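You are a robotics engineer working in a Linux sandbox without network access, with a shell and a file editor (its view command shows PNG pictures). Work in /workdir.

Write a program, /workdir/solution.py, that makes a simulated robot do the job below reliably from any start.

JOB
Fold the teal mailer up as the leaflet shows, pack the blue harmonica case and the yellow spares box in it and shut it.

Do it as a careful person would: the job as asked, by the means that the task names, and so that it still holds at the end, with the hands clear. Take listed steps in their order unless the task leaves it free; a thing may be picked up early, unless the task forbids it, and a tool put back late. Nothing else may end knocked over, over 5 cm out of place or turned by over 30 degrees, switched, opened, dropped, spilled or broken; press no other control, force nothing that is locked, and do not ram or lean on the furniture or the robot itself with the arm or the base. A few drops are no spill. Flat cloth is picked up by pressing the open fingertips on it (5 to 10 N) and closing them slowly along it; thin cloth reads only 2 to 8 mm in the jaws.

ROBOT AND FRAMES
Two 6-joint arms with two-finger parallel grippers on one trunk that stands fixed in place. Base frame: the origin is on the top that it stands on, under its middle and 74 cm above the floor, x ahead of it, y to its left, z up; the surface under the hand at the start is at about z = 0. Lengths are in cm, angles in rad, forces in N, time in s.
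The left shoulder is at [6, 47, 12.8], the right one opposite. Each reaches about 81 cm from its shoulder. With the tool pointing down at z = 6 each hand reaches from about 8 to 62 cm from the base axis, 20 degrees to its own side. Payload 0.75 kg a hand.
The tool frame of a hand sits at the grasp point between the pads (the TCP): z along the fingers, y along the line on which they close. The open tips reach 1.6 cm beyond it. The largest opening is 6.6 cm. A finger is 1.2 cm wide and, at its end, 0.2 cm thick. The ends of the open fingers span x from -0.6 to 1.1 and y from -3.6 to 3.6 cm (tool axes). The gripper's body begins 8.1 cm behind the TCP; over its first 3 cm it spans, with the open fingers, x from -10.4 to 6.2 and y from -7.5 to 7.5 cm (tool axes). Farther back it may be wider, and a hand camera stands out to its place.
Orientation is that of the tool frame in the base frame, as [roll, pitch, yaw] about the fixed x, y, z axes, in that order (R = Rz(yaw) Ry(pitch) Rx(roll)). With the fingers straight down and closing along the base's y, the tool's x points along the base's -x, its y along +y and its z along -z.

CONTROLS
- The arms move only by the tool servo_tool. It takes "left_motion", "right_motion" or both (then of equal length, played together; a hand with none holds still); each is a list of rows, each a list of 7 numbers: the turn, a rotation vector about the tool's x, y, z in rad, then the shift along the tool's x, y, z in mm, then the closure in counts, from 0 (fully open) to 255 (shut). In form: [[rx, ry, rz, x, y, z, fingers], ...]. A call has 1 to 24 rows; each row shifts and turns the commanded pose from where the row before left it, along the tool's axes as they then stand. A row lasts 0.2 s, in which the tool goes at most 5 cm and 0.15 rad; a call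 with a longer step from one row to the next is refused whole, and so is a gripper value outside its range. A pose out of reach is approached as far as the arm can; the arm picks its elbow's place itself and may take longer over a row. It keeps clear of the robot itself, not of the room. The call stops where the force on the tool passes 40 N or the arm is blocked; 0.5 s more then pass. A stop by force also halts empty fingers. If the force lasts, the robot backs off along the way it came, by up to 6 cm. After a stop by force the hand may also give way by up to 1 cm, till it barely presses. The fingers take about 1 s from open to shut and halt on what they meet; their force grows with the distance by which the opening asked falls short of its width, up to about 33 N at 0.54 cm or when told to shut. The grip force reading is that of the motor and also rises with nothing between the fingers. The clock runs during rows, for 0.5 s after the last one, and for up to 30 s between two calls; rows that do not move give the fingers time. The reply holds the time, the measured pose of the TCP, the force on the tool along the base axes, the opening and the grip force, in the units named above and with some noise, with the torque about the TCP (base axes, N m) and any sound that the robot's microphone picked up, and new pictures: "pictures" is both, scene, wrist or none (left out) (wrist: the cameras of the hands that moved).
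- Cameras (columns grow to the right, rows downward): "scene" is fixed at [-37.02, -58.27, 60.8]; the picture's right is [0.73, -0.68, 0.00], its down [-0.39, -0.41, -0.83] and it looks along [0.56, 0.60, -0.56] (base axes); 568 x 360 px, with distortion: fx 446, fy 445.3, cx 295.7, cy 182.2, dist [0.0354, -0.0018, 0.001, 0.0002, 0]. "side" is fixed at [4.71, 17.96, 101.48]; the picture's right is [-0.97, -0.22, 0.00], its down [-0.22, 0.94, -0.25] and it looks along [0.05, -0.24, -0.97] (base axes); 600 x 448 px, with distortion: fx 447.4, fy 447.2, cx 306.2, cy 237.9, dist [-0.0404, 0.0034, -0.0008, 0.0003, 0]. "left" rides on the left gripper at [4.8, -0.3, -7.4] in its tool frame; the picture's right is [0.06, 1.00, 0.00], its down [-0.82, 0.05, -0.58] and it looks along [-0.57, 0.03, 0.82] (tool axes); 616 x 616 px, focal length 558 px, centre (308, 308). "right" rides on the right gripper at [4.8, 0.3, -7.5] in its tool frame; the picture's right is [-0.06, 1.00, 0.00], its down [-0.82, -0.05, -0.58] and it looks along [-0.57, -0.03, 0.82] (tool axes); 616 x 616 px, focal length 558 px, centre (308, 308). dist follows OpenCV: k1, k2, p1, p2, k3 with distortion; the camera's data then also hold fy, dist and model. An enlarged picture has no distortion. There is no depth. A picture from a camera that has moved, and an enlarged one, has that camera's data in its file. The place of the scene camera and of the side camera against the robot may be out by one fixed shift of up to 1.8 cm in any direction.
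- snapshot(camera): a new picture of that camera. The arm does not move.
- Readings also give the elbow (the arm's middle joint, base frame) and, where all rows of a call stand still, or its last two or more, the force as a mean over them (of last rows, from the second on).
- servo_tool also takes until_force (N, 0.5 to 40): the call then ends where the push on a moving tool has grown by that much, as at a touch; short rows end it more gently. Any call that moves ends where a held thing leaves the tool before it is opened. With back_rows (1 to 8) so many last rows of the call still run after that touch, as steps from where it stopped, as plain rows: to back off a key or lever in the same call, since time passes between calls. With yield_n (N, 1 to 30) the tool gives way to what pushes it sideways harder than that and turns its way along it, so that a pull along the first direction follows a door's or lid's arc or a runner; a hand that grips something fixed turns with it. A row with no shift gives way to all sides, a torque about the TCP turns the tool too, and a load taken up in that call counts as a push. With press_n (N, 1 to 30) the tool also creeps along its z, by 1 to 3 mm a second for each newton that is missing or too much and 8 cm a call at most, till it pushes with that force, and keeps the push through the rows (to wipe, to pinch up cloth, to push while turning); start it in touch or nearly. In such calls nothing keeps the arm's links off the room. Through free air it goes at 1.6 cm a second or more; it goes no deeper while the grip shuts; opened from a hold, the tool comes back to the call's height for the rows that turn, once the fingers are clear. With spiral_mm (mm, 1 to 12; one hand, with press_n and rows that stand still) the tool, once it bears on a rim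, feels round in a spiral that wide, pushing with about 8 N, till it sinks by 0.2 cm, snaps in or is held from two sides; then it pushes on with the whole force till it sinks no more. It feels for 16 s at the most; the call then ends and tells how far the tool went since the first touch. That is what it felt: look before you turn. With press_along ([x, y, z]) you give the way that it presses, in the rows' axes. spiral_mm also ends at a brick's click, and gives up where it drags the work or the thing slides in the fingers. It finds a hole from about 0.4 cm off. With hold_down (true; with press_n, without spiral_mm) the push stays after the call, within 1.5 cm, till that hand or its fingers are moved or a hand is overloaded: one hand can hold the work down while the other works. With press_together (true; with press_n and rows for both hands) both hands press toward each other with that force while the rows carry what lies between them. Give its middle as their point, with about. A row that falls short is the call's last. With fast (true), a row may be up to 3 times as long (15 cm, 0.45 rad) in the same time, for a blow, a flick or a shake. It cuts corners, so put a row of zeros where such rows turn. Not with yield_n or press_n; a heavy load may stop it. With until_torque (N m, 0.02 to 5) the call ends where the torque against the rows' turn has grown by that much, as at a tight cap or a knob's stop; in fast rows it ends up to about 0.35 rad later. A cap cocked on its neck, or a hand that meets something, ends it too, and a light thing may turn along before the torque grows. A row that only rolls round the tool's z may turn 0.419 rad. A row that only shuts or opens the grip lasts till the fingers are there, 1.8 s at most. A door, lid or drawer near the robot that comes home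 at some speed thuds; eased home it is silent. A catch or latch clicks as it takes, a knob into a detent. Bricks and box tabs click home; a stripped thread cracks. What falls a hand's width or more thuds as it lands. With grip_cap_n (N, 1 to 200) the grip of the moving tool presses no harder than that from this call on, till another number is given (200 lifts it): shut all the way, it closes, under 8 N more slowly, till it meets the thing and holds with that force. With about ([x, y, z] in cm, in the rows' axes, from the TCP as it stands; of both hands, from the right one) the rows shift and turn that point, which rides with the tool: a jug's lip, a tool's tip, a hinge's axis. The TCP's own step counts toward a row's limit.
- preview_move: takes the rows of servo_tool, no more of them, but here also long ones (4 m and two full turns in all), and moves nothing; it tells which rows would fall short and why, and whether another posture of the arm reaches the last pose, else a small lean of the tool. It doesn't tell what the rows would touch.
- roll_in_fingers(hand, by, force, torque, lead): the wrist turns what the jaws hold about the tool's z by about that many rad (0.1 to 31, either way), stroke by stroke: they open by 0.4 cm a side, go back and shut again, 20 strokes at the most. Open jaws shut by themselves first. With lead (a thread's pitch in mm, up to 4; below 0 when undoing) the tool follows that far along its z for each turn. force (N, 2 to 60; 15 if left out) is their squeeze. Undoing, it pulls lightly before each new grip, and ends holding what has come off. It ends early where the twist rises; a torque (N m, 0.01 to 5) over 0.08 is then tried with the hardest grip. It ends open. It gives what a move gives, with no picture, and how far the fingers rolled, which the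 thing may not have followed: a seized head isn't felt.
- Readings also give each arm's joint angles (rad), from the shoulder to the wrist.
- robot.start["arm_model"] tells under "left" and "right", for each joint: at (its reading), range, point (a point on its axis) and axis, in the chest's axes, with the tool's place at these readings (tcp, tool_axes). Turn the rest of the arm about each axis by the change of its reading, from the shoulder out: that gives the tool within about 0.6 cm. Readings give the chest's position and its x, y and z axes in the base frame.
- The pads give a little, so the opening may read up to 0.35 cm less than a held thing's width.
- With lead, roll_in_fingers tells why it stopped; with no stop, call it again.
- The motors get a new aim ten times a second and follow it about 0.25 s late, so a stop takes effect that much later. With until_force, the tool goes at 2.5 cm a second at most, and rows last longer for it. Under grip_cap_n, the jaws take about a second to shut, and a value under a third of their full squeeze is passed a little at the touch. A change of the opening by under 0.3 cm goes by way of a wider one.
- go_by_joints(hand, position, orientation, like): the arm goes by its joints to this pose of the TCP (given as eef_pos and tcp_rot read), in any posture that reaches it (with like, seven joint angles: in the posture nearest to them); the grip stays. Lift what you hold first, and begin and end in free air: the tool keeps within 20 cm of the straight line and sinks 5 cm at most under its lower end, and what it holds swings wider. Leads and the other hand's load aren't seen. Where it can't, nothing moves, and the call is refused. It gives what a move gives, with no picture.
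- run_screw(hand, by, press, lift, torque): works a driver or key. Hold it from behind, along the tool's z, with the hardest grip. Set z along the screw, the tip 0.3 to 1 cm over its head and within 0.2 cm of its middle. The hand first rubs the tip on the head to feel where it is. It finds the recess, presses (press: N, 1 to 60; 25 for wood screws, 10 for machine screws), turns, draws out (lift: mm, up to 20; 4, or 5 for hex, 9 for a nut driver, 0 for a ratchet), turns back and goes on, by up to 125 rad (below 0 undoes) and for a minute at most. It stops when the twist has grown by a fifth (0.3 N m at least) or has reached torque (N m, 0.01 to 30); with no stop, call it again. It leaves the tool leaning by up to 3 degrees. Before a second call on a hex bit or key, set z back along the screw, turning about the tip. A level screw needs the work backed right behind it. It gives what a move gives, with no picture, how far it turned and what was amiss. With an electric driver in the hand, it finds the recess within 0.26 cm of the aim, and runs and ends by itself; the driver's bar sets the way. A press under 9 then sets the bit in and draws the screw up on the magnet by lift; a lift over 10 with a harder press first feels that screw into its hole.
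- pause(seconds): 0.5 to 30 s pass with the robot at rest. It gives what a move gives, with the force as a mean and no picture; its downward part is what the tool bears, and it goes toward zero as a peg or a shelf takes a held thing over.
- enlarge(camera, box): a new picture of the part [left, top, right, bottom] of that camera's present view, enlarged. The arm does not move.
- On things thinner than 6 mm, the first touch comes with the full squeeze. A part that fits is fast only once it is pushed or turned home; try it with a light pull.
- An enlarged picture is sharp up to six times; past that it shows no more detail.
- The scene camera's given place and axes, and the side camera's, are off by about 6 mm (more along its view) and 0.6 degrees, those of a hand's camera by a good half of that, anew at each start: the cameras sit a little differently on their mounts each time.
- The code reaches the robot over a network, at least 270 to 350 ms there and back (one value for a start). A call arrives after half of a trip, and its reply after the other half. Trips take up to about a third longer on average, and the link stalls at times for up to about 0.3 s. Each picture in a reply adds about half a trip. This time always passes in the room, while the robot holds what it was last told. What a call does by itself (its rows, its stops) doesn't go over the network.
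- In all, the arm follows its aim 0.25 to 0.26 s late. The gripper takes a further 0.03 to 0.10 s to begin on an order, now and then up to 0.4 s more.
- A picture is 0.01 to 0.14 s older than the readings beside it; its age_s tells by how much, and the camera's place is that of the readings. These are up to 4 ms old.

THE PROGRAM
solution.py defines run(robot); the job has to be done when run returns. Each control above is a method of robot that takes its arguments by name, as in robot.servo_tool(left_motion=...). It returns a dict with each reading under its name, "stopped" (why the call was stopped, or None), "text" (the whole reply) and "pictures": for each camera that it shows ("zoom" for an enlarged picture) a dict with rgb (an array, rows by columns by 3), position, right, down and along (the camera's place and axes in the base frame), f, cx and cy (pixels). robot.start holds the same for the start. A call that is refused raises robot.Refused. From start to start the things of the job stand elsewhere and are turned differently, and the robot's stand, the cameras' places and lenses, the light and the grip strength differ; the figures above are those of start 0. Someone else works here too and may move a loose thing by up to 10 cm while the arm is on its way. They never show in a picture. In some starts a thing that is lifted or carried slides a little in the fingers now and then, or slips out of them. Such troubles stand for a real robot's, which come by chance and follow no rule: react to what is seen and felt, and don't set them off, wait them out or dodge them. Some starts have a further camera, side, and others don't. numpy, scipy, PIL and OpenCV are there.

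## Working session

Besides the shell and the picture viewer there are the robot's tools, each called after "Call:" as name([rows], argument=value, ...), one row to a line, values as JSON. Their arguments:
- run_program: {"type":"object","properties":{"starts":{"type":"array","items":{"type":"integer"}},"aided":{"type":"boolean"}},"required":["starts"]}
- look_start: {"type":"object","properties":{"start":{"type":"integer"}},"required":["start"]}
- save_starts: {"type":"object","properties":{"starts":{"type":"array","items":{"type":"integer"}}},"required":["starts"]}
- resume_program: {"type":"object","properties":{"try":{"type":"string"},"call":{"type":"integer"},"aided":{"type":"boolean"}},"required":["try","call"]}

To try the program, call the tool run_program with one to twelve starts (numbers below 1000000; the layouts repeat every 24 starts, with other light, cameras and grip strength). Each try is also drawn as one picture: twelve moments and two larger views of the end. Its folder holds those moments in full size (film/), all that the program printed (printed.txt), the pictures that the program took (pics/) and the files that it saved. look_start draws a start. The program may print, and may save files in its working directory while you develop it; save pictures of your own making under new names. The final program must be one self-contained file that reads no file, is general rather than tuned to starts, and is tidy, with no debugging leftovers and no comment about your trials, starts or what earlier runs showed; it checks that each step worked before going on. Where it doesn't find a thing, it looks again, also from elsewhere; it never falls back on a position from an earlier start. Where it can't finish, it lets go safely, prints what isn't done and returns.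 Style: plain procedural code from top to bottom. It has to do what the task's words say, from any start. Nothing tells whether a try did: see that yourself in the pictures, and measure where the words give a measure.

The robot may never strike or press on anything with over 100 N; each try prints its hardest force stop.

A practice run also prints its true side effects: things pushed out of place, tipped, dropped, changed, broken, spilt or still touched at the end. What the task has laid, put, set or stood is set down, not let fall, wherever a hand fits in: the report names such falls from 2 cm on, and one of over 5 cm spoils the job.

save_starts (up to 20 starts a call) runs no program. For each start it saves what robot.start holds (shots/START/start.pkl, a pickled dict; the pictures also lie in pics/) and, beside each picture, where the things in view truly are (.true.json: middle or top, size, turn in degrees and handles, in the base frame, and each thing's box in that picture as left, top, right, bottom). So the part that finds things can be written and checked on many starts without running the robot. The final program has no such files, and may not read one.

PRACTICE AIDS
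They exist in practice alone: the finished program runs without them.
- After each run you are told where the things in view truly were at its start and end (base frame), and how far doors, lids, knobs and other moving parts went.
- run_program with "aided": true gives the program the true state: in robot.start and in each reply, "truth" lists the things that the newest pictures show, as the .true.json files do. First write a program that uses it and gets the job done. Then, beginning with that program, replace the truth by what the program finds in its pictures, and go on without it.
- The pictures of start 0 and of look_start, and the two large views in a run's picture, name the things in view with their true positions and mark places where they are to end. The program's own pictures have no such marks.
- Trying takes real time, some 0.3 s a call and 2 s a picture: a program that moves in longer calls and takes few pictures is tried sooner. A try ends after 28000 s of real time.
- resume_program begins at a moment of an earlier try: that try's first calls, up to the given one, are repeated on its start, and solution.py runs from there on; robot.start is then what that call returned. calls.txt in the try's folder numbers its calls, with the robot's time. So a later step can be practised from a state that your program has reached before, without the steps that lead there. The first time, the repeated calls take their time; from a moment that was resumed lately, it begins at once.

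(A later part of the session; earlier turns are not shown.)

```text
truly, at the start (base frame, cm): teal mailer middle [9.4, -19.7, 0.2], turned -115.0 degrees; blue harmonica case middle [13.3, 24.4, 1.8], turned -1.0 degrees; teal mailer inside top [9.8, -19.9, 0.3], turned -115.0 degrees; yellow spares box middle [13.1, 17.2, 1.3], turned -1.0 degrees; teal mailer left inner wall middle [18.8, 0.1, 0.2], turned to 0.0 degrees (shut 90.0, open 0.0); teal mailer tuck flap middle [34.0, -31.3, 0.2], turned to -0.0 degrees (shut 90.0, open 0.0); mailer leaflet middle [55.7, -11.3, 13.3], turned -99.0 degrees; teal mailer left wall top middle [17.1, -3.5, 0.2], turned to 0.0 degrees (shut 90.0, open 0.0); teal mailer left back ear middle [23.0, -12.3, 0.2], turned to 0.0 degrees (shut 90.0, open 0.0); teal mailer left lid wing middle [31.1, -16.8, 0.2], turned to 0.0 degrees (shut 90.0, open 0.0); teal mailer lid middle [26.1, -27.6, 0.2], turned to -0.0 degrees (shut 90.0, open 0.0); red patch lead middle [41.2, 24.2, 0.3]; teal mailer left outer wall middle [15.4, -7.1, 0.2], turned to -0.0 degrees (shut 90.0, open 0.0); red plug middle [50.9, 21.8, 0.6], turned -90.0 degrees; teal mailer right lid wing middle [21.0, -38.4, 0.2], turned to 0.0 degrees (shut 90.0, open 0.0); teal mailer back wall middle [17.8, -23.7, 0.2], turned to -0.0 degrees (shut 90.0, open 0.0)
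truly, at the end (base frame, cm): teal mailer middle [25.0, -2.0, 0.2], turned -91.0 degrees; blue harmonica case middle [23.9, -1.8, 1.7], turned 89.0 degrees; teal mailer inside top [25.4, -2.0, 0.3], turned -91.0 degrees; yellow spares box middle [28.5, -1.9, 1.2], turned 89.0 degrees; teal mailer left wall top middle [25.1, 8.0, 7.5], turned to 86.2 degrees (shut 90.0, open 0.0); teal mailer left outer wall middle [25.1, 8.3, 3.8], turned to 89.6 degrees (shut 90.0, open 0.0); teal mailer left lid wing middle [25.3, 7.2, 4.5], turned to 89.2 degrees (shut 90.0, open 0.0); teal mailer left inner wall middle [25.1, 7.6, 3.9], turned to 93.3 degrees (shut 90.0, open 0.0); teal mailer left back ear middle [28.2, 8.0, 3.6], turned to 89.5 degrees (shut 90.0, open 0.0); teal mailer left front ear middle [22.0, 8.0, 3.7], turned to 89.5 degrees (shut 90.0, open 0.0); trackball ball middle [29.1, -53.0, 3.1], turned 64.0 degrees; goods tray middle [13.2, 20.8, 0.6], turned -91.0 degrees; red patch lead middle [41.2, 24.2, 0.3]; teal mailer lid middle [25.0, -2.0, 7.2], turned to 91.6 degrees (shut 90.0, open 0.0); small white dish middle [29.1, -53.0, 1.0], turned -116.0 degrees; teal mailer back wall middle [30.6, -2.1, 3.8], turned to 90.8 degrees (shut 90.0, open 0.0)
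truly, parts that move: teal mailer left inner wall turns from 90 (shut) to 0 (open) degrees: 0 at the start, -0.1 to 109.3 on the way, 93.3 at the end; teal mailer tuck flap turns from 90 (shut) to 0 (open) degrees: -0 at the start, -0 to 109.1 on the way, 88 at the end; teal mailer left wall top turns from 90 (shut) to 0 (open) degrees: 0 at the start, -0.1 to 98.6 on the way, 86.2 at the end; teal mailer left back ear turns from 90 (shut) to 0 (open) degrees: 0 at the start, -45.2 to 146.3 on the way, 89.5 at the end; teal mailer left lid wing turns from 90 (shut) to 0 (open) degrees: 0 at the start, -9.7 to 107.9 on the way, 89.2 at the end; teal mailer lid turns from 90 (shut) to 0 (open) degrees: -0 at the start, -1.6 to 91.7 on the way, 91.6 at the end; teal mailer left outer wall turns from 90 (shut) to 0 (open) degrees: -0 at the start, -0.1 to 90.3 on the way, 89.6 at the end; teal mailer right lid wing turns from 90 (shut) to 0 (open) degrees: 0 at the start, -0.5 to 107.1 on the way, 89.2 at the end
The mailer is folded, packed and shut.

start 161: the program ran to its end; ended at 1009 s after 531 calls; force stops 0; side effects: none; picture: runs/069_start161/film.png
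truly, at the start (base frame, cm): teal mailer middle [10.1, -19.8, 0.2], turned -74.0 degrees; blue harmonica case middle [10.8, 24.2, 1.8], turned 2.0 degrees; teal mailer inside top [10.5, -19.7, 0.3], turned -74.0 degrees; yellow spares box middle [11.0, 17.0, 1.3], turned 2.0 degrees; teal mailer left lid wing middle [24.6, -3.4, 0.2], turned to 0.0 degrees (shut 90.0, open 0.0); mailer leaflet middle [54.6, -7.2, 13.3], turned -78.0 degrees; teal mailer tuck flap middle [36.3, -12.5, 0.2], turned to -0.0 degrees (shut 90.0, open 0.0); teal mailer lid middle [27.9, -14.8, 0.2], turned to -0.0 degrees (shut 90.0, open 0.0); red patch lead middle [41.2, 24.2, 0.3]; teal mailer left back ear middle [15.6, -5.3, 0.2], turned to 0.0 degrees (shut 90.0, open 0.0); trackball ball middle [27.5, -53.3, 3.1], turned 66.0 degrees; red plug middle [50.9, 21.8, 0.6], turned -90.0 degrees; teal mailer right lid wing middle [31.1, -26.3, 0.2], turned to 0.0 degrees (shut 90.0, open 0.0); small white dish middle [27.5, -53.3, 1.0], turned -114.0 degrees; blue patch lead middle [41.2, -55.1, 0.3]; teal mailer right back ear middle [22.3, -29.4, 0.2], turned to 0.0 degrees (shut 90.0, open 0.0)
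truly, at the end (base frame, cm): teal mailer middle [23.8, -2.6, 0.2], turned -91.0 degrees; blue harmonica case middle [22.5, -2.4, 1.7], turned 88.0 degrees; teal mailer inside top [24.2, -2.6, 0.3], turned -91.0 degrees; yellow spares box middle [26.9, -2.5, 1.2], turned 87.0 degrees; teal mailer left wall top middle [23.9, 7.5, 7.5], turned to 85.4 degrees (shut 90.0, open 0.0); teal mailer left outer wall middle [23.9, 7.8, 3.8], turned to 89.6 degrees (shut 90.0, open 0.0); teal mailer left lid wing middle [24.2, 6.7, 4.5], turned to 89.2 degrees (shut 90.0, open 0.0); teal mailer left back ear middle [27.0, 7.4, 3.7], turned to 89.5 degrees (shut 90.0, open 0.0); teal mailer left inner wall middle [23.9, 7.1, 3.9], turned to 94.0 degrees (shut 90.0, open 0.0); teal mailer left front ear middle [20.7, 7.5, 3.7], turned to 89.5 degrees (shut 90.0, open 0.0); trackball ball middle [27.5, -53.3, 3.1], turned 66.0 degrees; red patch lead middle [41.2, 24.2, 0.3]; goods tray middle [10.9, 20.6, 0.6], turned -88.0 degrees; teal mailer lid middle [23.9, -2.6, 7.2], turned to 92.3 degrees (shut 90.0, open 0.0); small white dish middle [27.5, -53.3, 1.0], turned -114.0 degrees; teal mailer back wall middle [29.4, -2.6, 3.8], turned to 90.2 degrees (shut 90.0, open 0.0)
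truly, parts that move: teal mailer left lid wing turns from 90 (shut) to 0 (open) degrees: 0 at the start, -8.7 to 105.5 on the way, 89.2 at the end; teal mailer tuck flap turns from 90 (shut) to 0 (open) degrees: -0 at the start, -0 to 105.4 on the way, 87.3 at the end; teal mailer lid turns from 90 (shut) to 0 (open) degrees: -0 at the start, -1.3 to 92.3 on the way, 92.3 at the end; teal mailer left back ear turns from 90 (shut) to 0 (open) degrees: 0 at the start, -45.9 to 145.2 on the way, 89.5 at the end; teal mailer right lid wing turns from 90 (shut) to 0 (open) degrees: 0 at the start, -1.4 to 108.2 on the way, 89.2 at the end; teal mailer right back ear turns from 90 (shut) to 0 (open) degrees: 0 at the start, -40.8 to 154.8 on the way, 89.5 at the end; teal mailer back wall turns from 90 (shut) to 0 (open) degrees: -0 at the start, -0 to 151.2 on the way, 90.2 at the end; teal mailer right inner wall turns from 90 (shut) to 0 (open) degrees: 0 at the start, -0.3 to 110 on the way, 92.9 at the end
The mailer is folded, packed and shut.

start 162: the program ran to its end; ended at 1002 s after 542 calls; force stops 0; side effects: none; picture: runs/069_start162/film.png
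truly, at the start (base frame, cm): teal mailer middle [11.7, -17.0, 0.2], turned -68.0 degrees; blue harmonica case middle [16.6, 15.4, 1.8], turned 172.0 degrees; teal mailer inside top [12.1, -16.8, 0.3], turned -68.0 degrees; yellow spares box middle [17.6, 22.6, 1.3], turned 172.0 degrees; teal mailer left lid wing middle [24.3, 1.0, 0.2], turned to 0.0 degrees (shut 90.0, open 0.0); teal mailer tuck flap middle [37.0, -6.8, 0.2], turned to -0.0 degrees (shut 90.0, open 0.0); teal mailer lid middle [28.8, -10.1, 0.2], turned to -0.0 degrees (shut 90.0, open 0.0); mailer leaflet middle [55.6, -9.7, 13.3], turned -94.0 degrees; red patch lead middle [41.2, 24.2, 0.3]; teal mailer right lid wing middle [33.2, -21.1, 0.2], turned to 0.0 degrees (shut 90.0, open 0.0); teal mailer left back ear middle [15.5, -1.9, 0.2], turned to 0.0 degrees (shut 90.0, open 0.0); teal mailer right back ear middle [24.9, -25.1, 0.2], turned to 0.0 degrees (shut 90.0, open 0.0); goods tray middle [17.1, 19.0, 0.6], turned 82.0 degrees; teal mailer back wall middle [20.4, -13.5, 0.2], turned to -0.0 degrees (shut 90.0, open 0.0); teal mailer right outer wall middle [17.0, -29.9, 0.2], turned to -0.0 degrees (shut 90.0, open 0.0); red plug middle [50.9, 26.4, 0.6], turned -90.0 degrees
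truly, at the end (base frame, cm): teal mailer middle [24.7, -3.0, 0.2], turned -92.0 degrees; blue harmonica case middle [23.5, -3.0, 1.7], turned -92.0 degrees; teal mailer inside top [25.1, -3.0, 0.3], turned -92.0 degrees; yellow spares box middle [28.1, -3.0, 1.2], turned -90.0 degrees; teal mailer left wall top middle [25.0, 7.1, 7.5], turned to 88.4 degrees (shut 90.0, open 0.0); teal mailer left outer wall middle [25.0, 7.4, 3.8], turned to 89.6 degrees (shut 90.0, open 0.0); teal mailer left lid wing middle [25.2, 6.3, 4.5], turned to 89.2 degrees (shut 90.0, open 0.0); teal mailer left back ear middle [28.1, 7.0, 3.6], turned to 89.5 degrees (shut 90.0, open 0.0); teal mailer left inner wall middle [25.0, 6.7, 3.9], turned to 91.0 degrees (shut 90.0, open 0.0); teal mailer left front ear middle [21.5, 7.2, 3.9], turned to 89.5 degrees (shut 90.0, open 0.0); goods tray middle [17.1, 19.1, 0.6], turned 82.0 degrees; red patch lead middle [41.2, 24.2, 0.3]; trackball ball middle [43.3, -46.5, 3.1], turned 104.0 degrees; teal mailer lid middle [24.8, -3.0, 7.2], turned to 91.5 degrees (shut 90.0, open 0.0); small white dish middle [43.3, -46.5, 1.0], turned -76.0 degrees; teal mailer right wall top middle [24.4, -13.0, 7.5], turned to 86.7 degrees (shut 90.0, open 0.0)
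truly, parts that move: teal mailer left lid wing turns from 90 (shut) to 0 (open) degrees: 0 at the start, -9.5 to 106.4 on the way, 89.2 at the end; teal mailer tuck flap turns from 90 (shut) to 0 (open) degrees: -0 at the start, -0 to 108.8 on the way, 88 at the end; teal mailer lid turns from 90 (shut) to 0 (open) degrees: -0 at the start, -1.6 to 91.5 on the way, 91.5 at the end; teal mailer right lid wing turns from 90 (shut) to 0 (open) degrees: 0 at the start, -1.8 to 105.4 on the way, 89.2 at the end; teal mailer left back ear turns from 90 (shut) to 0 (open) degrees: 0 at the start, -44.3 to 146.3 on the way, 89.5 at the end; teal mailer right back ear turns from 90 (shut) to 0 (open) degrees: 0 at the start, -39 to 154.4 on the way, 89.5 at the end; teal mailer back wall turns from 90 (shut) to 0 (open) degrees: -0 at the start, -0 to 150.8 on the way, 90.8 at the end; teal mailer right outer wall turns from 90 (shut) to 0 (open) degrees: -0 at the start, -6.7 to 90.3 on the way, 89.6 at the end
The mailer is folded, packed and shut.

start 163: the program ran to its end; ended at 1104 s after 611 calls; force stops 0; side effects: none; picture: runs/069_start163/film.png
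truly, at the start (base frame, cm): teal mailer middle [11.0, -16.4, 0.2], turned -84.0 degrees; blue harmonica case middle [8.4, 33.5, 1.8], turned 5.0 degrees; teal mailer inside top [11.4, -16.4, 0.3], turned -84.0 degrees; yellow spares box middle [9.0, 26.3, 1.3], turned 5.0 degrees; teal mailer tuck flap middle [38.1, -13.7, 0.2], turned to -0.0 degrees (shut 90.0, open 0.0); teal mailer left lid wing middle [28.1, -2.7, 0.2], turned to 0.0 degrees (shut 90.0, open 0.0); teal mailer lid middle [29.3, -14.6, 0.2], turned to -0.0 degrees (shut 90.0, open 0.0); mailer leaflet middle [55.2, -18.7, 13.3], turned -89.0 degrees; teal mailer left back ear middle [18.9, -3.1, 0.2], turned to 0.0 degrees (shut 90.0, open 0.0); teal mailer back wall middle [20.3, -15.5, 0.2], turned to -0.0 degrees (shut 90.0, open 0.0); teal mailer right lid wing middle [30.5, -26.5, 0.2], turned to 0.0 degrees (shut 90.0, open 0.0); red patch lead middle [41.2, 24.2, 0.3]; teal mailer right back ear middle [21.4, -28.0, 0.2], turned to 0.0 degrees (shut 90.0, open 0.0); teal mailer left outer wall middle [9.6, -2.5, 0.2], turned to -0.0 degrees (shut 90.0, open 0.0); teal mailer left wall top middle [9.2, 1.5, 0.2], turned to 0.0 degrees (shut 90.0, open 0.0); teal mailer left inner wall middle [8.8, 5.4, 0.2], turned to 0.0 degrees (shut 90.0, open 0.0)
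truly, at the end (base frame, cm): teal mailer middle [24.8, -2.0, 0.2], turned -89.0 degrees; blue harmonica case middle [23.6, -2.1, 1.7], turned 90.0 degrees; teal mailer inside top [25.2, -2.0, 0.3], turned -89.0 degrees; yellow spares box middle [28.4, -1.7, 1.2], turned 91.0 degrees; teal mailer left wall top middle [24.7, 8.1, 7.5], turned to 74.9 degrees (shut 90.0, open 0.0); teal mailer left outer wall middle [24.7, 8.4, 3.8], turned to 89.8 degrees (shut 90.0, open 0.0); teal mailer left lid wing middle [25.0, 7.3, 4.5], turned to 89.2 degrees (shut 90.0, open 0.0); teal mailer left back ear middle [27.8, 8.1, 3.6], turned to 89.5 degrees (shut 90.0, open 0.0); teal mailer left inner wall middle [24.7, 7.7, 4.0], turned to 104.3 degrees (shut 90.0, open 0.0); teal mailer left front ear middle [21.6, 8.0, 3.7], turned to 89.5 degrees (shut 90.0, open 0.0); trackball ball middle [29.6, -53.6, 3.1], turned 76.0 degrees; red patch lead middle [41.2, 24.2, 0.3]; teal mailer lid middle [24.9, -2.0, 7.2], turned to 91.7 degrees (shut 90.0, open 0.0); small white dish middle [29.6, -53.6, 1.0], turned -104.0 degrees; teal mailer back wall middle [30.4, -1.9, 3.8], turned to 90.8 degrees (shut 90.0, open 0.0); teal mailer right wall top middle [25.0, -12.0, 7.5], turned to 87.4 degrees (shut 90.0, open 0.0)
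truly, parts that move: teal mailer tuck flap turns from 90 (shut) to 0 (open) degrees: -0 at the start, -0 to 105.9 on the way, 88 at the end; teal mailer left lid wing turns from 90 (shut) to 0 (open) degrees: 0 at the start, -5.8 to 103.7 on the way, 89.2 at the end; teal mailer lid turns from 90 (shut) to 0 (open) degrees: -0 at the start, -1.7 to 94.5 on the way, 91.7 at the end; teal mailer left back ear turns from 90 (shut) to 0 (open) degrees: 0 at the start, -44.3 to 135.5 on the way, 89.5 at the end; teal mailer back wall turns from 90 (shut) to 0 (open) degrees: -0 at the start, -0 to 150.5 on the way, 90.8 at the end; teal mailer right lid wing turns from 90 (shut) to 0 (open) degrees: 0 at the start, -1.7 to 104.8 on the way, 89.2 at the end; teal mailer right back ear turns from 90 (shut) to 0 (open) degrees: 0 at the start, -38 to 153.1 on the way, 89.5 at the end; teal mailer left outer wall turns from 90 (shut) to 0 (open) degrees: -0 at the start, -0.1 to 90.3 on the way, 89.8 at the end
The mailer is folded, packed and shut.

start 164: the program ran to its end; ended at 932 s after 514 calls; force stops 0; side effects: none; picture: runs/069_start164/film.png
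truly, at the start (base frame, cm): teal mailer middle [5.5, -19.9, 0.2], turned -76.0 degrees; blue harmonica case middle [4.7, 17.6, 1.8], turned -180.0 degrees; teal mailer inside top [5.9, -19.8, 0.3], turned -76.0 degrees; yellow spares box middle [4.6, 24.8, 1.3], turned -180.0 degrees; red t-shirt middle [34.7, 43.3, 4.8], its own corners (two of the hem, then the upper outer ends) [[34.0, 52.7, 0.7], [36.7, 42.3, 0.6], [21.8, 51.3, 1.6], [40.7, 50.2, 0.5]], the middle of its top edge [31.5, 32.2, 0.8], 12% lying open; white tub middle [32.5, 42.5, 4.3], turned -90.0 degrees; trackball ball middle [22.6, -56.3, 3.1], turned 62.0 degrees; blue patch lead middle [36.2, -55.1, 0.3]; small white dish middle [22.6, -56.3, 1.0], turned -118.0 degrees; blue plug middle [45.9, -52.8, 0.6], turned -90.0 degrees; blue plug middle [45.9, -57.4, 0.6], turned -90.0 degrees; red plug middle [45.9, 26.4, 0.6], turned -90.0 degrees; teal mailer right lid wing middle [26.2, -27.1, 0.2], turned to 0.0 degrees (shut 90.0, open 0.0); teal mailer right inner wall middle [10.8, -41.2, 0.2], turned to 0.0 degrees (shut 90.0, open 0.0); green t-shirt middle [31.9, -73.9, 5.0], its own corners (two of the hem, then the upper outer ends) [[27.6, -83.7, 0.6], [29.5, -80.5, 0.5], [35.9, -83.5, 3.4], [34.4, -83.5, 0.8]], the middle of its top edge [34.0, -68.0, 8.3], 13% lying open; teal mailer right back ear middle [17.4, -29.9, 0.2], turned to 0.0 degrees (shut 90.0, open 0.0)
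truly, at the end (base frame, cm): teal mailer middle [23.9, -2.3, 0.2], turned -91.0 degrees; blue harmonica case middle [22.9, -2.3, 1.7], turned -92.0 degrees; teal mailer inside top [24.3, -2.3, 0.3], turned -91.0 degrees; yellow spares box middle [27.4, -2.3, 1.2], turned -91.0 degrees; teal mailer left wall top middle [24.1, 7.7, 7.5], turned to 84.6 degrees (shut 90.0, open 0.0); teal mailer left outer wall middle [24.1, 8.1, 3.8], turned to 89.6 degrees (shut 90.0, open 0.0); teal mailer left lid wing middle [24.4, 7.0, 4.5], turned to 89.2 degrees (shut 90.0, open 0.0); teal mailer left back ear middle [27.2, 7.7, 3.6], turned to 89.5 degrees (shut 90.0, open 0.0); teal mailer left inner wall middle [24.1, 7.4, 3.9], turned to 94.8 degrees (shut 90.0, open 0.0); teal mailer left front ear middle [20.9, 7.8, 3.7], turned to 89.5 degrees (shut 90.0, open 0.0); red patch lead middle [36.2, 24.2, 0.3]; teal mailer lid middle [24.0, -2.3, 7.2], turned to 92.0 degrees (shut 90.0, open 0.0); trackball ball middle [22.6, -56.3, 3.1], turned 62.0 degrees; red plug middle [45.9, 21.8, 0.6], turned -90.0 degrees; teal mailer back wall middle [29.5, -2.4, 3.8], turned to 90.4 degrees (shut 90.0, open 0.0); red plug middle [45.9, 26.4, 0.6], turned -90.0 degrees
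truly, parts that move: teal mailer right lid wing turns from 90 (shut) to 0 (open) degrees: 0 at the start, 0 to 107.9 on the way, 89.2 at the end; teal mailer right inner wall turns from 90 (shut) to 0 (open) degrees: 0 at the start, 0 to 109.5 on the way, 92.5 at the end; teal mailer right back ear turns from 90 (shut) to 0 (open) degrees: 0 at the start, -28.1 to 144.3 on the way, 89.5 at the end; teal mailer left lid wing turns from 90 (shut) to 0 (open) degrees: 0 at the start, -7 to 106.4 on the way, 89.2 at the end; teal mailer right wall top turns from 90 (shut) to 0 (open) degrees: 0 at the start, -0.6 to 93.4 on the way, 86.9 at the end; teal mailer right outer wall turns from 90 (shut) to 0 (open) degrees: -0 at the start, -4.6 to 90.3 on the way, 89.6 at the end; teal mailer lid turns from 90 (shut) to 0 (open) degrees: -0 at the start, -0.9 to 94 on the way, 92 at the end; teal mailer back wall turns from 90 (shut) to 0 (open) degrees: -0 at the start, -0 to 148.5 on the way, 90.4 at the end
The mailer is folded, packed and shut.

start 165: the program ran to its end; ended at 1005 s after 547 calls; force stops 0; side effects: none; picture: runs/069_start165/film.png
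truly, at the start (base frame, cm): teal mailer middle [11.9, -18.1, 0.2], turned -79.0 degrees; blue harmonica case middle [8.6, 22.3, 1.8], turned 177.0 degrees; teal mailer inside top [12.3, -18.0, 0.3], turned -79.0 degrees; yellow spares box middle [9.0, 29.5, 1.3], turned 177.0 degrees; teal mailer lid middle [30.0, -14.6, 0.2], turned to -0.0 degrees (shut 90.0, open 0.0); teal mailer tuck flap middle [38.6, -12.9, 0.2], turned to -0.0 degrees (shut 90.0, open 0.0); red patch lead middle [41.2, 24.2, 0.3]; teal mailer left lid wing middle [27.7, -2.9, 0.2], turned to 0.0 degrees (shut 90.0, open 0.0); teal mailer back wall middle [21.1, -16.3, 0.2], turned to -0.0 degrees (shut 90.0, open 0.0); red plug middle [50.9, 21.8, 0.6], turned -90.0 degrees; teal mailer right lid wing middle [32.3, -26.3, 0.2], turned to 0.0 degrees (shut 90.0, open 0.0); mailer leaflet middle [56.0, -9.8, 13.3], turned -77.0 degrees; red plug middle [50.9, 26.4, 0.6], turned -90.0 degrees; teal mailer left back ear middle [18.5, -4.1, 0.2], turned to 0.0 degrees (shut 90.0, open 0.0); teal mailer right back ear middle [23.3, -28.6, 0.2], turned to 0.0 degrees (shut 90.0, open 0.0); red t-shirt middle [39.7, 43.3, 4.8], its own corners (two of the hem, then the upper outer ends) [[39.0, 52.7, 0.7], [41.7, 42.3, 0.6], [26.8, 51.3, 1.6], [45.7, 50.2, 0.5]], the middle of its top edge [36.5, 32.2, 0.8], 12% lying open
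truly, at the end (base frame, cm): teal mailer middle [24.5, -3.2, 0.2], turned -90.0 degrees; blue harmonica case middle [22.8, -3.3, 1.7], turned -90.0 degrees; teal mailer inside top [24.9, -3.2, 0.3], turned -90.0 degrees; yellow spares box middle [28.0, -3.3, 1.2], turned 90.0 degrees; teal mailer left wall top middle [24.5, 6.8, 7.5], turned to 80.9 degrees (shut 90.0, open 0.0); teal mailer left outer wall middle [24.5, 7.1, 3.8], turned to 89.7 degrees (shut 90.0, open 0.0); teal mailer left lid wing middle [24.8, 6.0, 4.5], turned to 89.2 degrees (shut 90.0, open 0.0); teal mailer left back ear middle [27.6, 6.8, 3.7], turned to 89.5 degrees (shut 90.0, open 0.0); teal mailer left inner wall middle [24.5, 6.4, 4.0], turned to 98.5 degrees (shut 90.0, open 0.0); teal mailer left front ear middle [21.3, 6.8, 3.7], turned to 89.5 degrees (shut 90.0, open 0.0); red patch lead middle [41.2, 24.2, 0.3]; trackball ball middle [24.1, -55.3, 3.1], turned 109.0 degrees; teal mailer lid middle [24.6, -3.2, 7.2], turned to 92.5 degrees (shut 90.0, open 0.0); small white dish middle [24.1, -55.3, 1.0], turned -71.0 degrees; goods tray middle [8.8, 25.9, 0.6], turned 87.0 degrees; teal mailer right wall top middle [24.5, -13.2, 7.5], turned to 81.7 degrees (shut 90.0, open 0.0)
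truly, parts that move: teal mailer lid turns from 90 (shut) to 0 (open) degrees: -0 at the start, -1.4 to 94.7 on the way, 92.5 at the end; teal mailer tuck flap turns from 90 (shut) to 0 (open) degrees: -0 at the start, -0 to 107.1 on the way, 87.1 at the end; teal mailer left lid wing turns from 90 (shut) to 0 (open) degrees: 0 at the start, -11.1 to 106.3 on the way, 89.2 at the end; teal mailer back wall turns from 90 (shut) to 0 (open) degrees: -0 at the start, -0.1 to 148.4 on the way, 89.9 at the end; teal mailer right lid wing turns from 90 (shut) to 0 (open) degrees: 0 at the start, -0.4 to 105.1 on the way, 89.2 at the end; teal mailer left back ear turns from 90 (shut) to 0 (open) degrees: 0 at the start, -40.5 to 140.8 on the way, 89.5 at the end; teal mailer right back ear turns from 90 (shut) to 0 (open) degrees: 0 at the start, -27.8 to 147 on the way, 89.5 at the end; teal mailer left inner wall turns from 90 (shut) to 0 (open) degrees: 0 at the start, 0 to 109.8 on the way, 98.5 at the end
The mailer is folded, packed and shut.

start 166: the program ran to its end; ended at 649 s after 334 calls; force stops 0; side effects: none; picture: runs/069_start166/film.png
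truly, at the start (base frame, cm): teal mailer middle [2.3, -19.6, 0.2], turned -67.0 degrees; blue harmonica case middle [6.5, 27.7, 1.8], turned -61.0 degrees; teal mailer inside top [2.7, -19.5, 0.3], turned -67.0 degrees; yellow spares box middle [0.1, 24.3, 1.3], turned -61.0 degrees; blue plug middle [45.9, -52.8, 0.6], turned -90.0 degrees; blue patch lead middle [36.2, -55.1, 0.3]; teal mailer tuck flap middle [27.4, -9.0, 0.2], turned to -0.0 degrees (shut 90.0, open 0.0); blue plug middle [45.9, -57.4, 0.6], turned -90.0 degrees; teal mailer left lid wing middle [14.6, -1.5, 0.2], turned to 0.0 degrees (shut 90.0, open 0.0); trackball ball middle [22.4, -55.5, 3.1], turned 96.0 degrees; teal mailer lid middle [19.3, -12.4, 0.2], turned to -0.0 degrees (shut 90.0, open 0.0); small white dish middle [22.4, -55.5, 1.0], turned -84.0 degrees; mailer leaflet middle [50.0, -17.7, 13.3], turned -95.0 degrees; red patch lead middle [36.2, 24.2, 0.3]; teal mailer left back ear middle [5.8, -4.5, 0.2], turned to 0.0 degrees (shut 90.0, open 0.0); green t-shirt middle [31.9, -73.9, 5.0], its own corners (two of the hem, then the upper outer ends) [[27.6, -83.7, 0.6], [29.5, -80.5, 0.5], [35.9, -83.5, 3.4], [34.4, -83.5, 0.8]], the middle of its top edge [34.0, -68.0, 8.3], 13% lying open
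truly, at the end (base frame, cm): teal mailer middle [23.4, -17.2, 0.2], turned -90.0 degrees; blue harmonica case middle [6.5, 27.7, 1.8], turned -61.0 degrees; teal mailer inside top [23.8, -17.2, 0.3], turned -90.0 degrees; yellow spares box middle [0.1, 24.3, 1.3], turned -61.0 degrees; teal mailer right lid wing middle [30.3, -29.1, 12.8], turned to 0.2 degrees (shut 90.0, open 0.0); teal mailer right back ear middle [29.8, -29.7, 3.6], turned to -10.9 degrees (shut 90.0, open 0.0); teal mailer right inner wall middle [23.2, -39.1, 0.3], turned to 0.4 degrees (shut 90.0, open 0.0); teal mailer right wall top middle [23.2, -35.2, 0.2], turned to 0.1 degrees (shut 90.0, open 0.0); teal mailer tuck flap middle [31.3, -17.2, 21.6], turned to -0.9 degrees (shut 90.0, open 0.0); teal mailer right front ear middle [17.0, -29.6, 3.6], turned to -11.6 degrees (shut 90.0, open 0.0); teal mailer right outer wall middle [23.3, -31.2, 0.2], turned to 0.3 degrees (shut 90.0, open 0.0); teal mailer lid middle [30.4, -17.2, 12.9], turned to 0.5 degrees (shut 90.0, open 0.0); red patch lead middle [36.2, 24.2, 0.3]; trackball ball middle [22.4, -55.5, 3.1], turned 96.0 degrees; teal mailer left lid wing middle [30.4, -5.3, 12.8], turned to 1.4 degrees (shut 90.0, open 0.0); teal mailer left wall top middle [23.5, -2.2, 6.1], turned to 39.5 degrees (shut 90.0, open 0.0)
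truly, parts that move: teal mailer tuck flap turns from 90 (shut) to 0 (open) degrees: -0 at the start, -1.2 to -0 on the way, -0.9 at the end; teal mailer left lid wing turns from 90 (shut) to 0 (open) degrees: 0 at the start, 0 to 3.6 on the way, 1.4 at the end; teal mailer lid turns from 90 (shut) to 0 (open) degrees: -0 at the start, -0.6 to 0.5 on the way, 0.5 at the end; teal mailer left back ear turns from 90 (shut) to 0 (open) degrees: 0 at the start, -43 to 138.4 on the way, 81.7 at the end; teal mailer right lid wing turns from 90 (shut) to 0 (open) degrees: 0 at the start, 0 to 0.4 on the way, 0.2 at the end; teal mailer right back ear turns from 90 (shut) to 0 (open) degrees: 0 at the start, -29.9 to 0.2 on the way, -10.9 at the end; teal mailer right inner wall turns from 90 (shut) to 0 (open) degrees: 0 at the start, 0 to 0.7 on the way, 0.4 at the end; teal mailer right wall top turns from 90 (shut) to 0 (open) degrees: 0 at the start, -0.5 to 1.3 on the way, 0.1 at the end
Stopped: the tabs of the left wall do not go home. Not done: build the left wall, build the right wall, pack the goods, crease the lid's flaps, lead the wings in, shut the lid, take the hands away

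start 167: the program ran to its end; ended at 965 s after 530 calls; force stops 0; side effects: none; picture: runs/069_start167/film.png
truly, at the start (base frame, cm): teal mailer middle [12.8, -19.2, 0.2], turned -128.0 degrees; blue harmonica case middle [9.5, 24.9, 1.8], turned -83.0 degrees; teal mailer inside top [13.2, -19.5, 0.3], turned -128.0 degrees; yellow spares box middle [2.3, 23.9, 1.3], turned -83.0 degrees; teal mailer left inner wall middle [26.3, -1.9, 0.2], turned to 0.0 degrees (shut 90.0, open 0.0); red patch lead middle [41.2, 24.2, 0.3]; teal mailer left back ear middle [27.8, -15.0, 0.2], turned to 0.0 degrees (shut 90.0, open 0.0); teal mailer left lid wing middle [34.7, -21.1, 0.2], turned to 0.0 degrees (shut 90.0, open 0.0); teal mailer left wall top middle [23.9, -5.0, 0.2], turned to 0.0 degrees (shut 90.0, open 0.0); red plug middle [50.9, 21.9, 0.6], turned -90.0 degrees; teal mailer back wall middle [20.2, -25.0, 0.2], turned to -0.0 degrees (shut 90.0, open 0.0); teal mailer left outer wall middle [21.5, -8.2, 0.2], turned to -0.0 degrees (shut 90.0, open 0.0); teal mailer lid middle [27.4, -30.6, 0.2], turned to -0.0 degrees (shut 90.0, open 0.0); mailer leaflet middle [55.9, -22.1, 13.3], turned -93.0 degrees; teal mailer tuck flap middle [34.3, -36.0, 0.2], turned to -0.0 degrees (shut 90.0, open 0.0); teal mailer left front ear middle [13.3, -3.7, 0.2], turned to -0.0 degrees (shut 90.0, open 0.0)
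truly, at the end (base frame, cm): teal mailer middle [25.0, -2.6, 0.2], turned -89.0 degrees; blue harmonica case middle [23.8, -2.6, 1.7], turned -91.0 degrees; teal mailer inside top [25.4, -2.6, 0.3], turned -89.0 degrees; yellow spares box middle [28.5, -2.7, 1.2], turned -89.0 degrees; teal mailer left wall top middle [24.8, 7.4, 7.5], turned to 83.8 degrees (shut 90.0, open 0.0); teal mailer left outer wall middle [24.8, 7.8, 3.8], turned to 89.7 degrees (shut 90.0, open 0.0); teal mailer left lid wing middle [25.1, 6.6, 4.5], turned to 89.2 degrees (shut 90.0, open 0.0); teal mailer left back ear middle [27.9, 7.5, 3.6], turned to 89.5 degrees (shut 90.0, open 0.0); teal mailer left inner wall middle [24.8, 7.0, 3.9], turned to 95.6 degrees (shut 90.0, open 0.0); teal mailer left front ear middle [21.7, 7.4, 3.7], turned to 89.5 degrees (shut 90.0, open 0.0); red patch lead middle [41.2, 24.2, 0.3]; trackball ball middle [22.0, -54.2, 3.1], turned 54.0 degrees; teal mailer lid middle [25.0, -2.6, 7.2], turned to 91.8 degrees (shut 90.0, open 0.0); small white dish middle [22.0, -54.2, 1.0], turned -126.0 degrees; teal mailer back wall middle [30.6, -2.5, 3.8], turned to 90.6 degrees (shut 90.0, open 0.0); teal mailer tuck flap middle [19.6, -2.6, 3.7], turned to 87.8 degrees (shut 90.0, open 0.0)
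truly, parts that move: teal mailer left inner wall turns from 90 (shut) to 0 (open) degrees: 0 at the start, 0 to 105.7 on the way, 95.6 at the end; teal mailer left back ear turns from 90 (shut) to 0 (open) degrees: 0 at the start, -41.6 to 141.7 on the way, 89.5 at the end; teal mailer left lid wing turns from 90 (shut) to 0 (open) degrees: 0 at the start, -10.1 to 110.8 on the way, 89.2 at the end; teal mailer left wall top turns from 90 (shut) to 0 (open) degrees: 0 at the start, 0 to 90.2 on the way, 83.8 at the end; teal mailer back wall turns from 90 (shut) to 0 (open) degrees: -0 at the start, -0 to 148.2 on the way, 90.6 at the end; teal mailer left outer wall turns from 90 (shut) to 0 (open) degrees: -0 at the start, -0.1 to 90.3 on the way, 89.7 at the end; teal mailer lid turns from 90 (shut) to 0 (open) degrees: -0 at the start, -3.7 to 93.2 on the way, 91.8 at the end; teal mailer tuck flap turns from 90 (shut) to 0 (open) degrees: -0 at the start, -0.3 to 110.3 on the way, 87.8 at the end
The mailer is folded, packed and shut.

start 168: the program ran to its end; ended at 972 s after 522 calls; force stops 0; side effects: none; picture: runs/069_start168/film.png
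truly, at the start (base frame, cm): teal mailer middle [6.8, -19.0, 0.2], turned -77.0 degrees; blue harmonica case middle [15.1, 24.0, 1.8], turned 2.0 degrees; teal mailer inside top [7.2, -18.9, 0.3], turned -77.0 degrees; yellow spares box middle [15.4, 16.8, 1.3], turned 2.0 degrees; teal mailer left lid wing middle [22.1, -3.3, 0.2], turned to 0.0 degrees (shut 90.0, open 0.0); teal mailer tuck flap middle [33.3, -12.9, 0.2], turned to -0.0 degrees (shut 90.0, open 0.0); red patch lead middle [41.2, 24.2, 0.3]; teal mailer lid middle [24.8, -14.9, 0.2], turned to -0.0 degrees (shut 90.0, open 0.0); red plug middle [50.9, 21.8, 0.6], turned -90.0 degrees; teal mailer left back ear middle [12.9, -4.8, 0.2], turned to 0.0 degrees (shut 90.0, open 0.0); goods tray middle [15.3, 20.4, 0.6], turned -88.0 degrees; teal mailer right lid wing middle [27.4, -26.5, 0.2], turned to 0.0 degrees (shut 90.0, open 0.0); mailer leaflet middle [55.4, -18.1, 13.3], turned -94.0 degrees; red plug middle [50.9, 26.4, 0.6], turned -90.0 degrees; teal mailer right back ear middle [18.5, -29.2, 0.2], turned to 0.0 degrees (shut 90.0, open 0.0); teal mailer back wall middle [15.9, -16.9, 0.2], turned to -0.0 degrees (shut 90.0, open 0.0)
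truly, at the end (base frame, cm): teal mailer middle [24.0, -2.8, 0.2], turned -91.0 degrees; blue harmonica case middle [22.9, -3.0, 1.7], turned 89.0 degrees; teal mailer inside top [24.4, -2.8, 0.3], turned -91.0 degrees; yellow spares box middle [27.6, -2.7, 1.2], turned 89.0 degrees; teal mailer left wall top middle [24.2, 7.3, 7.5], turned to 86.5 degrees (shut 90.0, open 0.0); teal mailer left outer wall middle [24.2, 7.6, 3.8], turned to 89.6 degrees (shut 90.0, open 0.0); teal mailer left lid wing middle [24.8, 6.5, 4.5], turned to 89.2 degrees (shut 90.0, open 0.0); teal mailer left back ear middle [27.4, 7.2, 3.8], turned to 89.5 degrees (shut 90.0, open 0.0); teal mailer left inner wall middle [24.2, 6.9, 3.9], turned to 92.9 degrees (shut 90.0, open 0.0); teal mailer left front ear middle [21.0, 7.3, 3.7], turned to 89.5 degrees (shut 90.0, open 0.0); goods tray middle [15.3, 20.4, 0.6], turned -88.0 degrees; trackball ball middle [29.3, -54.3, 3.1], turned 85.0 degrees; red patch lead middle [41.2, 24.2, 0.3]; teal mailer lid middle [24.5, -2.8, 7.2], turned to 94.6 degrees (shut 90.0, open 0.0); small white dish middle [29.3, -54.3, 1.0], turned -95.0 degrees; teal mailer back wall middle [29.8, -2.8, 3.8], turned to 87.8 degrees (shut 90.0, open 0.0)
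truly, parts that move: teal mailer left lid wing turns from 90 (shut) to 0 (open) degrees: 0 at the start, -12.3 to 107.3 on the way, 89.2 at the end; teal mailer tuck flap turns from 90 (shut) to 0 (open) degrees: -0 at the start, -0 to 111.2 on the way, 84.7 at the end; teal mailer lid turns from 90 (shut) to 0 (open) degrees: -0 at the start, -1.6 to 94.7 on the way, 94.6 at the end; teal mailer left back ear turns from 90 (shut) to 0 (open) degrees: 0 at the start, -42.1 to 146.7 on the way, 89.5 at the end; teal mailer right lid wing turns from 90 (shut) to 0 (open) degrees: 0 at the start, -0.5 to 105.7 on the way, 89.2 at the end; teal mailer right back ear turns from 90 (shut) to 0 (open) degrees: 0 at the start, -28.2 to 150 on the way, 89.5 at the end; teal mailer back wall turns from 90 (shut) to 0 (open) degrees: -0 at the start, -0 to 148.3 on the way, 87.8 at the end; teal mailer right inner wall turns from 90 (shut) to 0 (open) degrees: 0 at the start, 0 to 110.2 on the way, 95.4 at the end
The mailer is folded, packed and shut.
```

```bash
cd /workdir && for s in 159 160 163 166; do echo == $s; ls runs/069_start$s | head; grep -n -i -E "stop|click|thud" runs/069_start$s/calls.txt | head -20; done; head -5 runs/069_start159/calls.txt; cat pic.py | head -40
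```

```text
== 159
calls.txt
film
film.png
pics
printed.txt
solution.py
== 160
calls.txt
film
film.png
pics
printed.txt
solution.py
== 163
calls.txt
film
film.png
pics
printed.txt
solution.py
== 166
calls.txt
film
film.png
pics
printed.txt
solution.py
1 1.1 s go_by_joints
2 5.0 s servo_tool
3 6.1 s go_by_joints
4 9.7 s servo_tool
5 10.1 s enlarge
import sys,os,re,glob
sys.path.insert(0,'/workdir'); from mont import mont
# usage: pic.py cols width run:call[,call] ...
fs=[]
for a in sys.argv[3:]:
    run,ns=a.split(':'); d=f'/workdir/runs/{run}'; pics=sorted(f for f in glob.glob(d+'/pics/*.png') if not os.path.basename(f).startswith('000'))
    calls=[l for l in open(d+'/calls.txt') if re.match(r'\s*\d+',l)]
    k=0; idx={}
    import pickle
    tags={e['n']:e for e in pickle.load(open(d+'/log.pkl','rb')) if 'r' in e}
    for l in calls:
        n=int(re.match(r'\s*(\d+)',l)[1])
        if n<min(tags): continue
        t=tags.get(n,{}).get('tag','')
        if 'snapshot' in l or 'enlarge' in l or 'servo_tool' in l and not any(w in t for w in ('find_mailer','park','settle','bear')): idx[n]=k; k+=1
    fs+=[pics[idx[int(n)]+len(pics)-k] for n in ns.split(',')]
mont(fs,'/workdir/v/a.png',int(sys.argv[1]),int(sys.argv[2]))
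```

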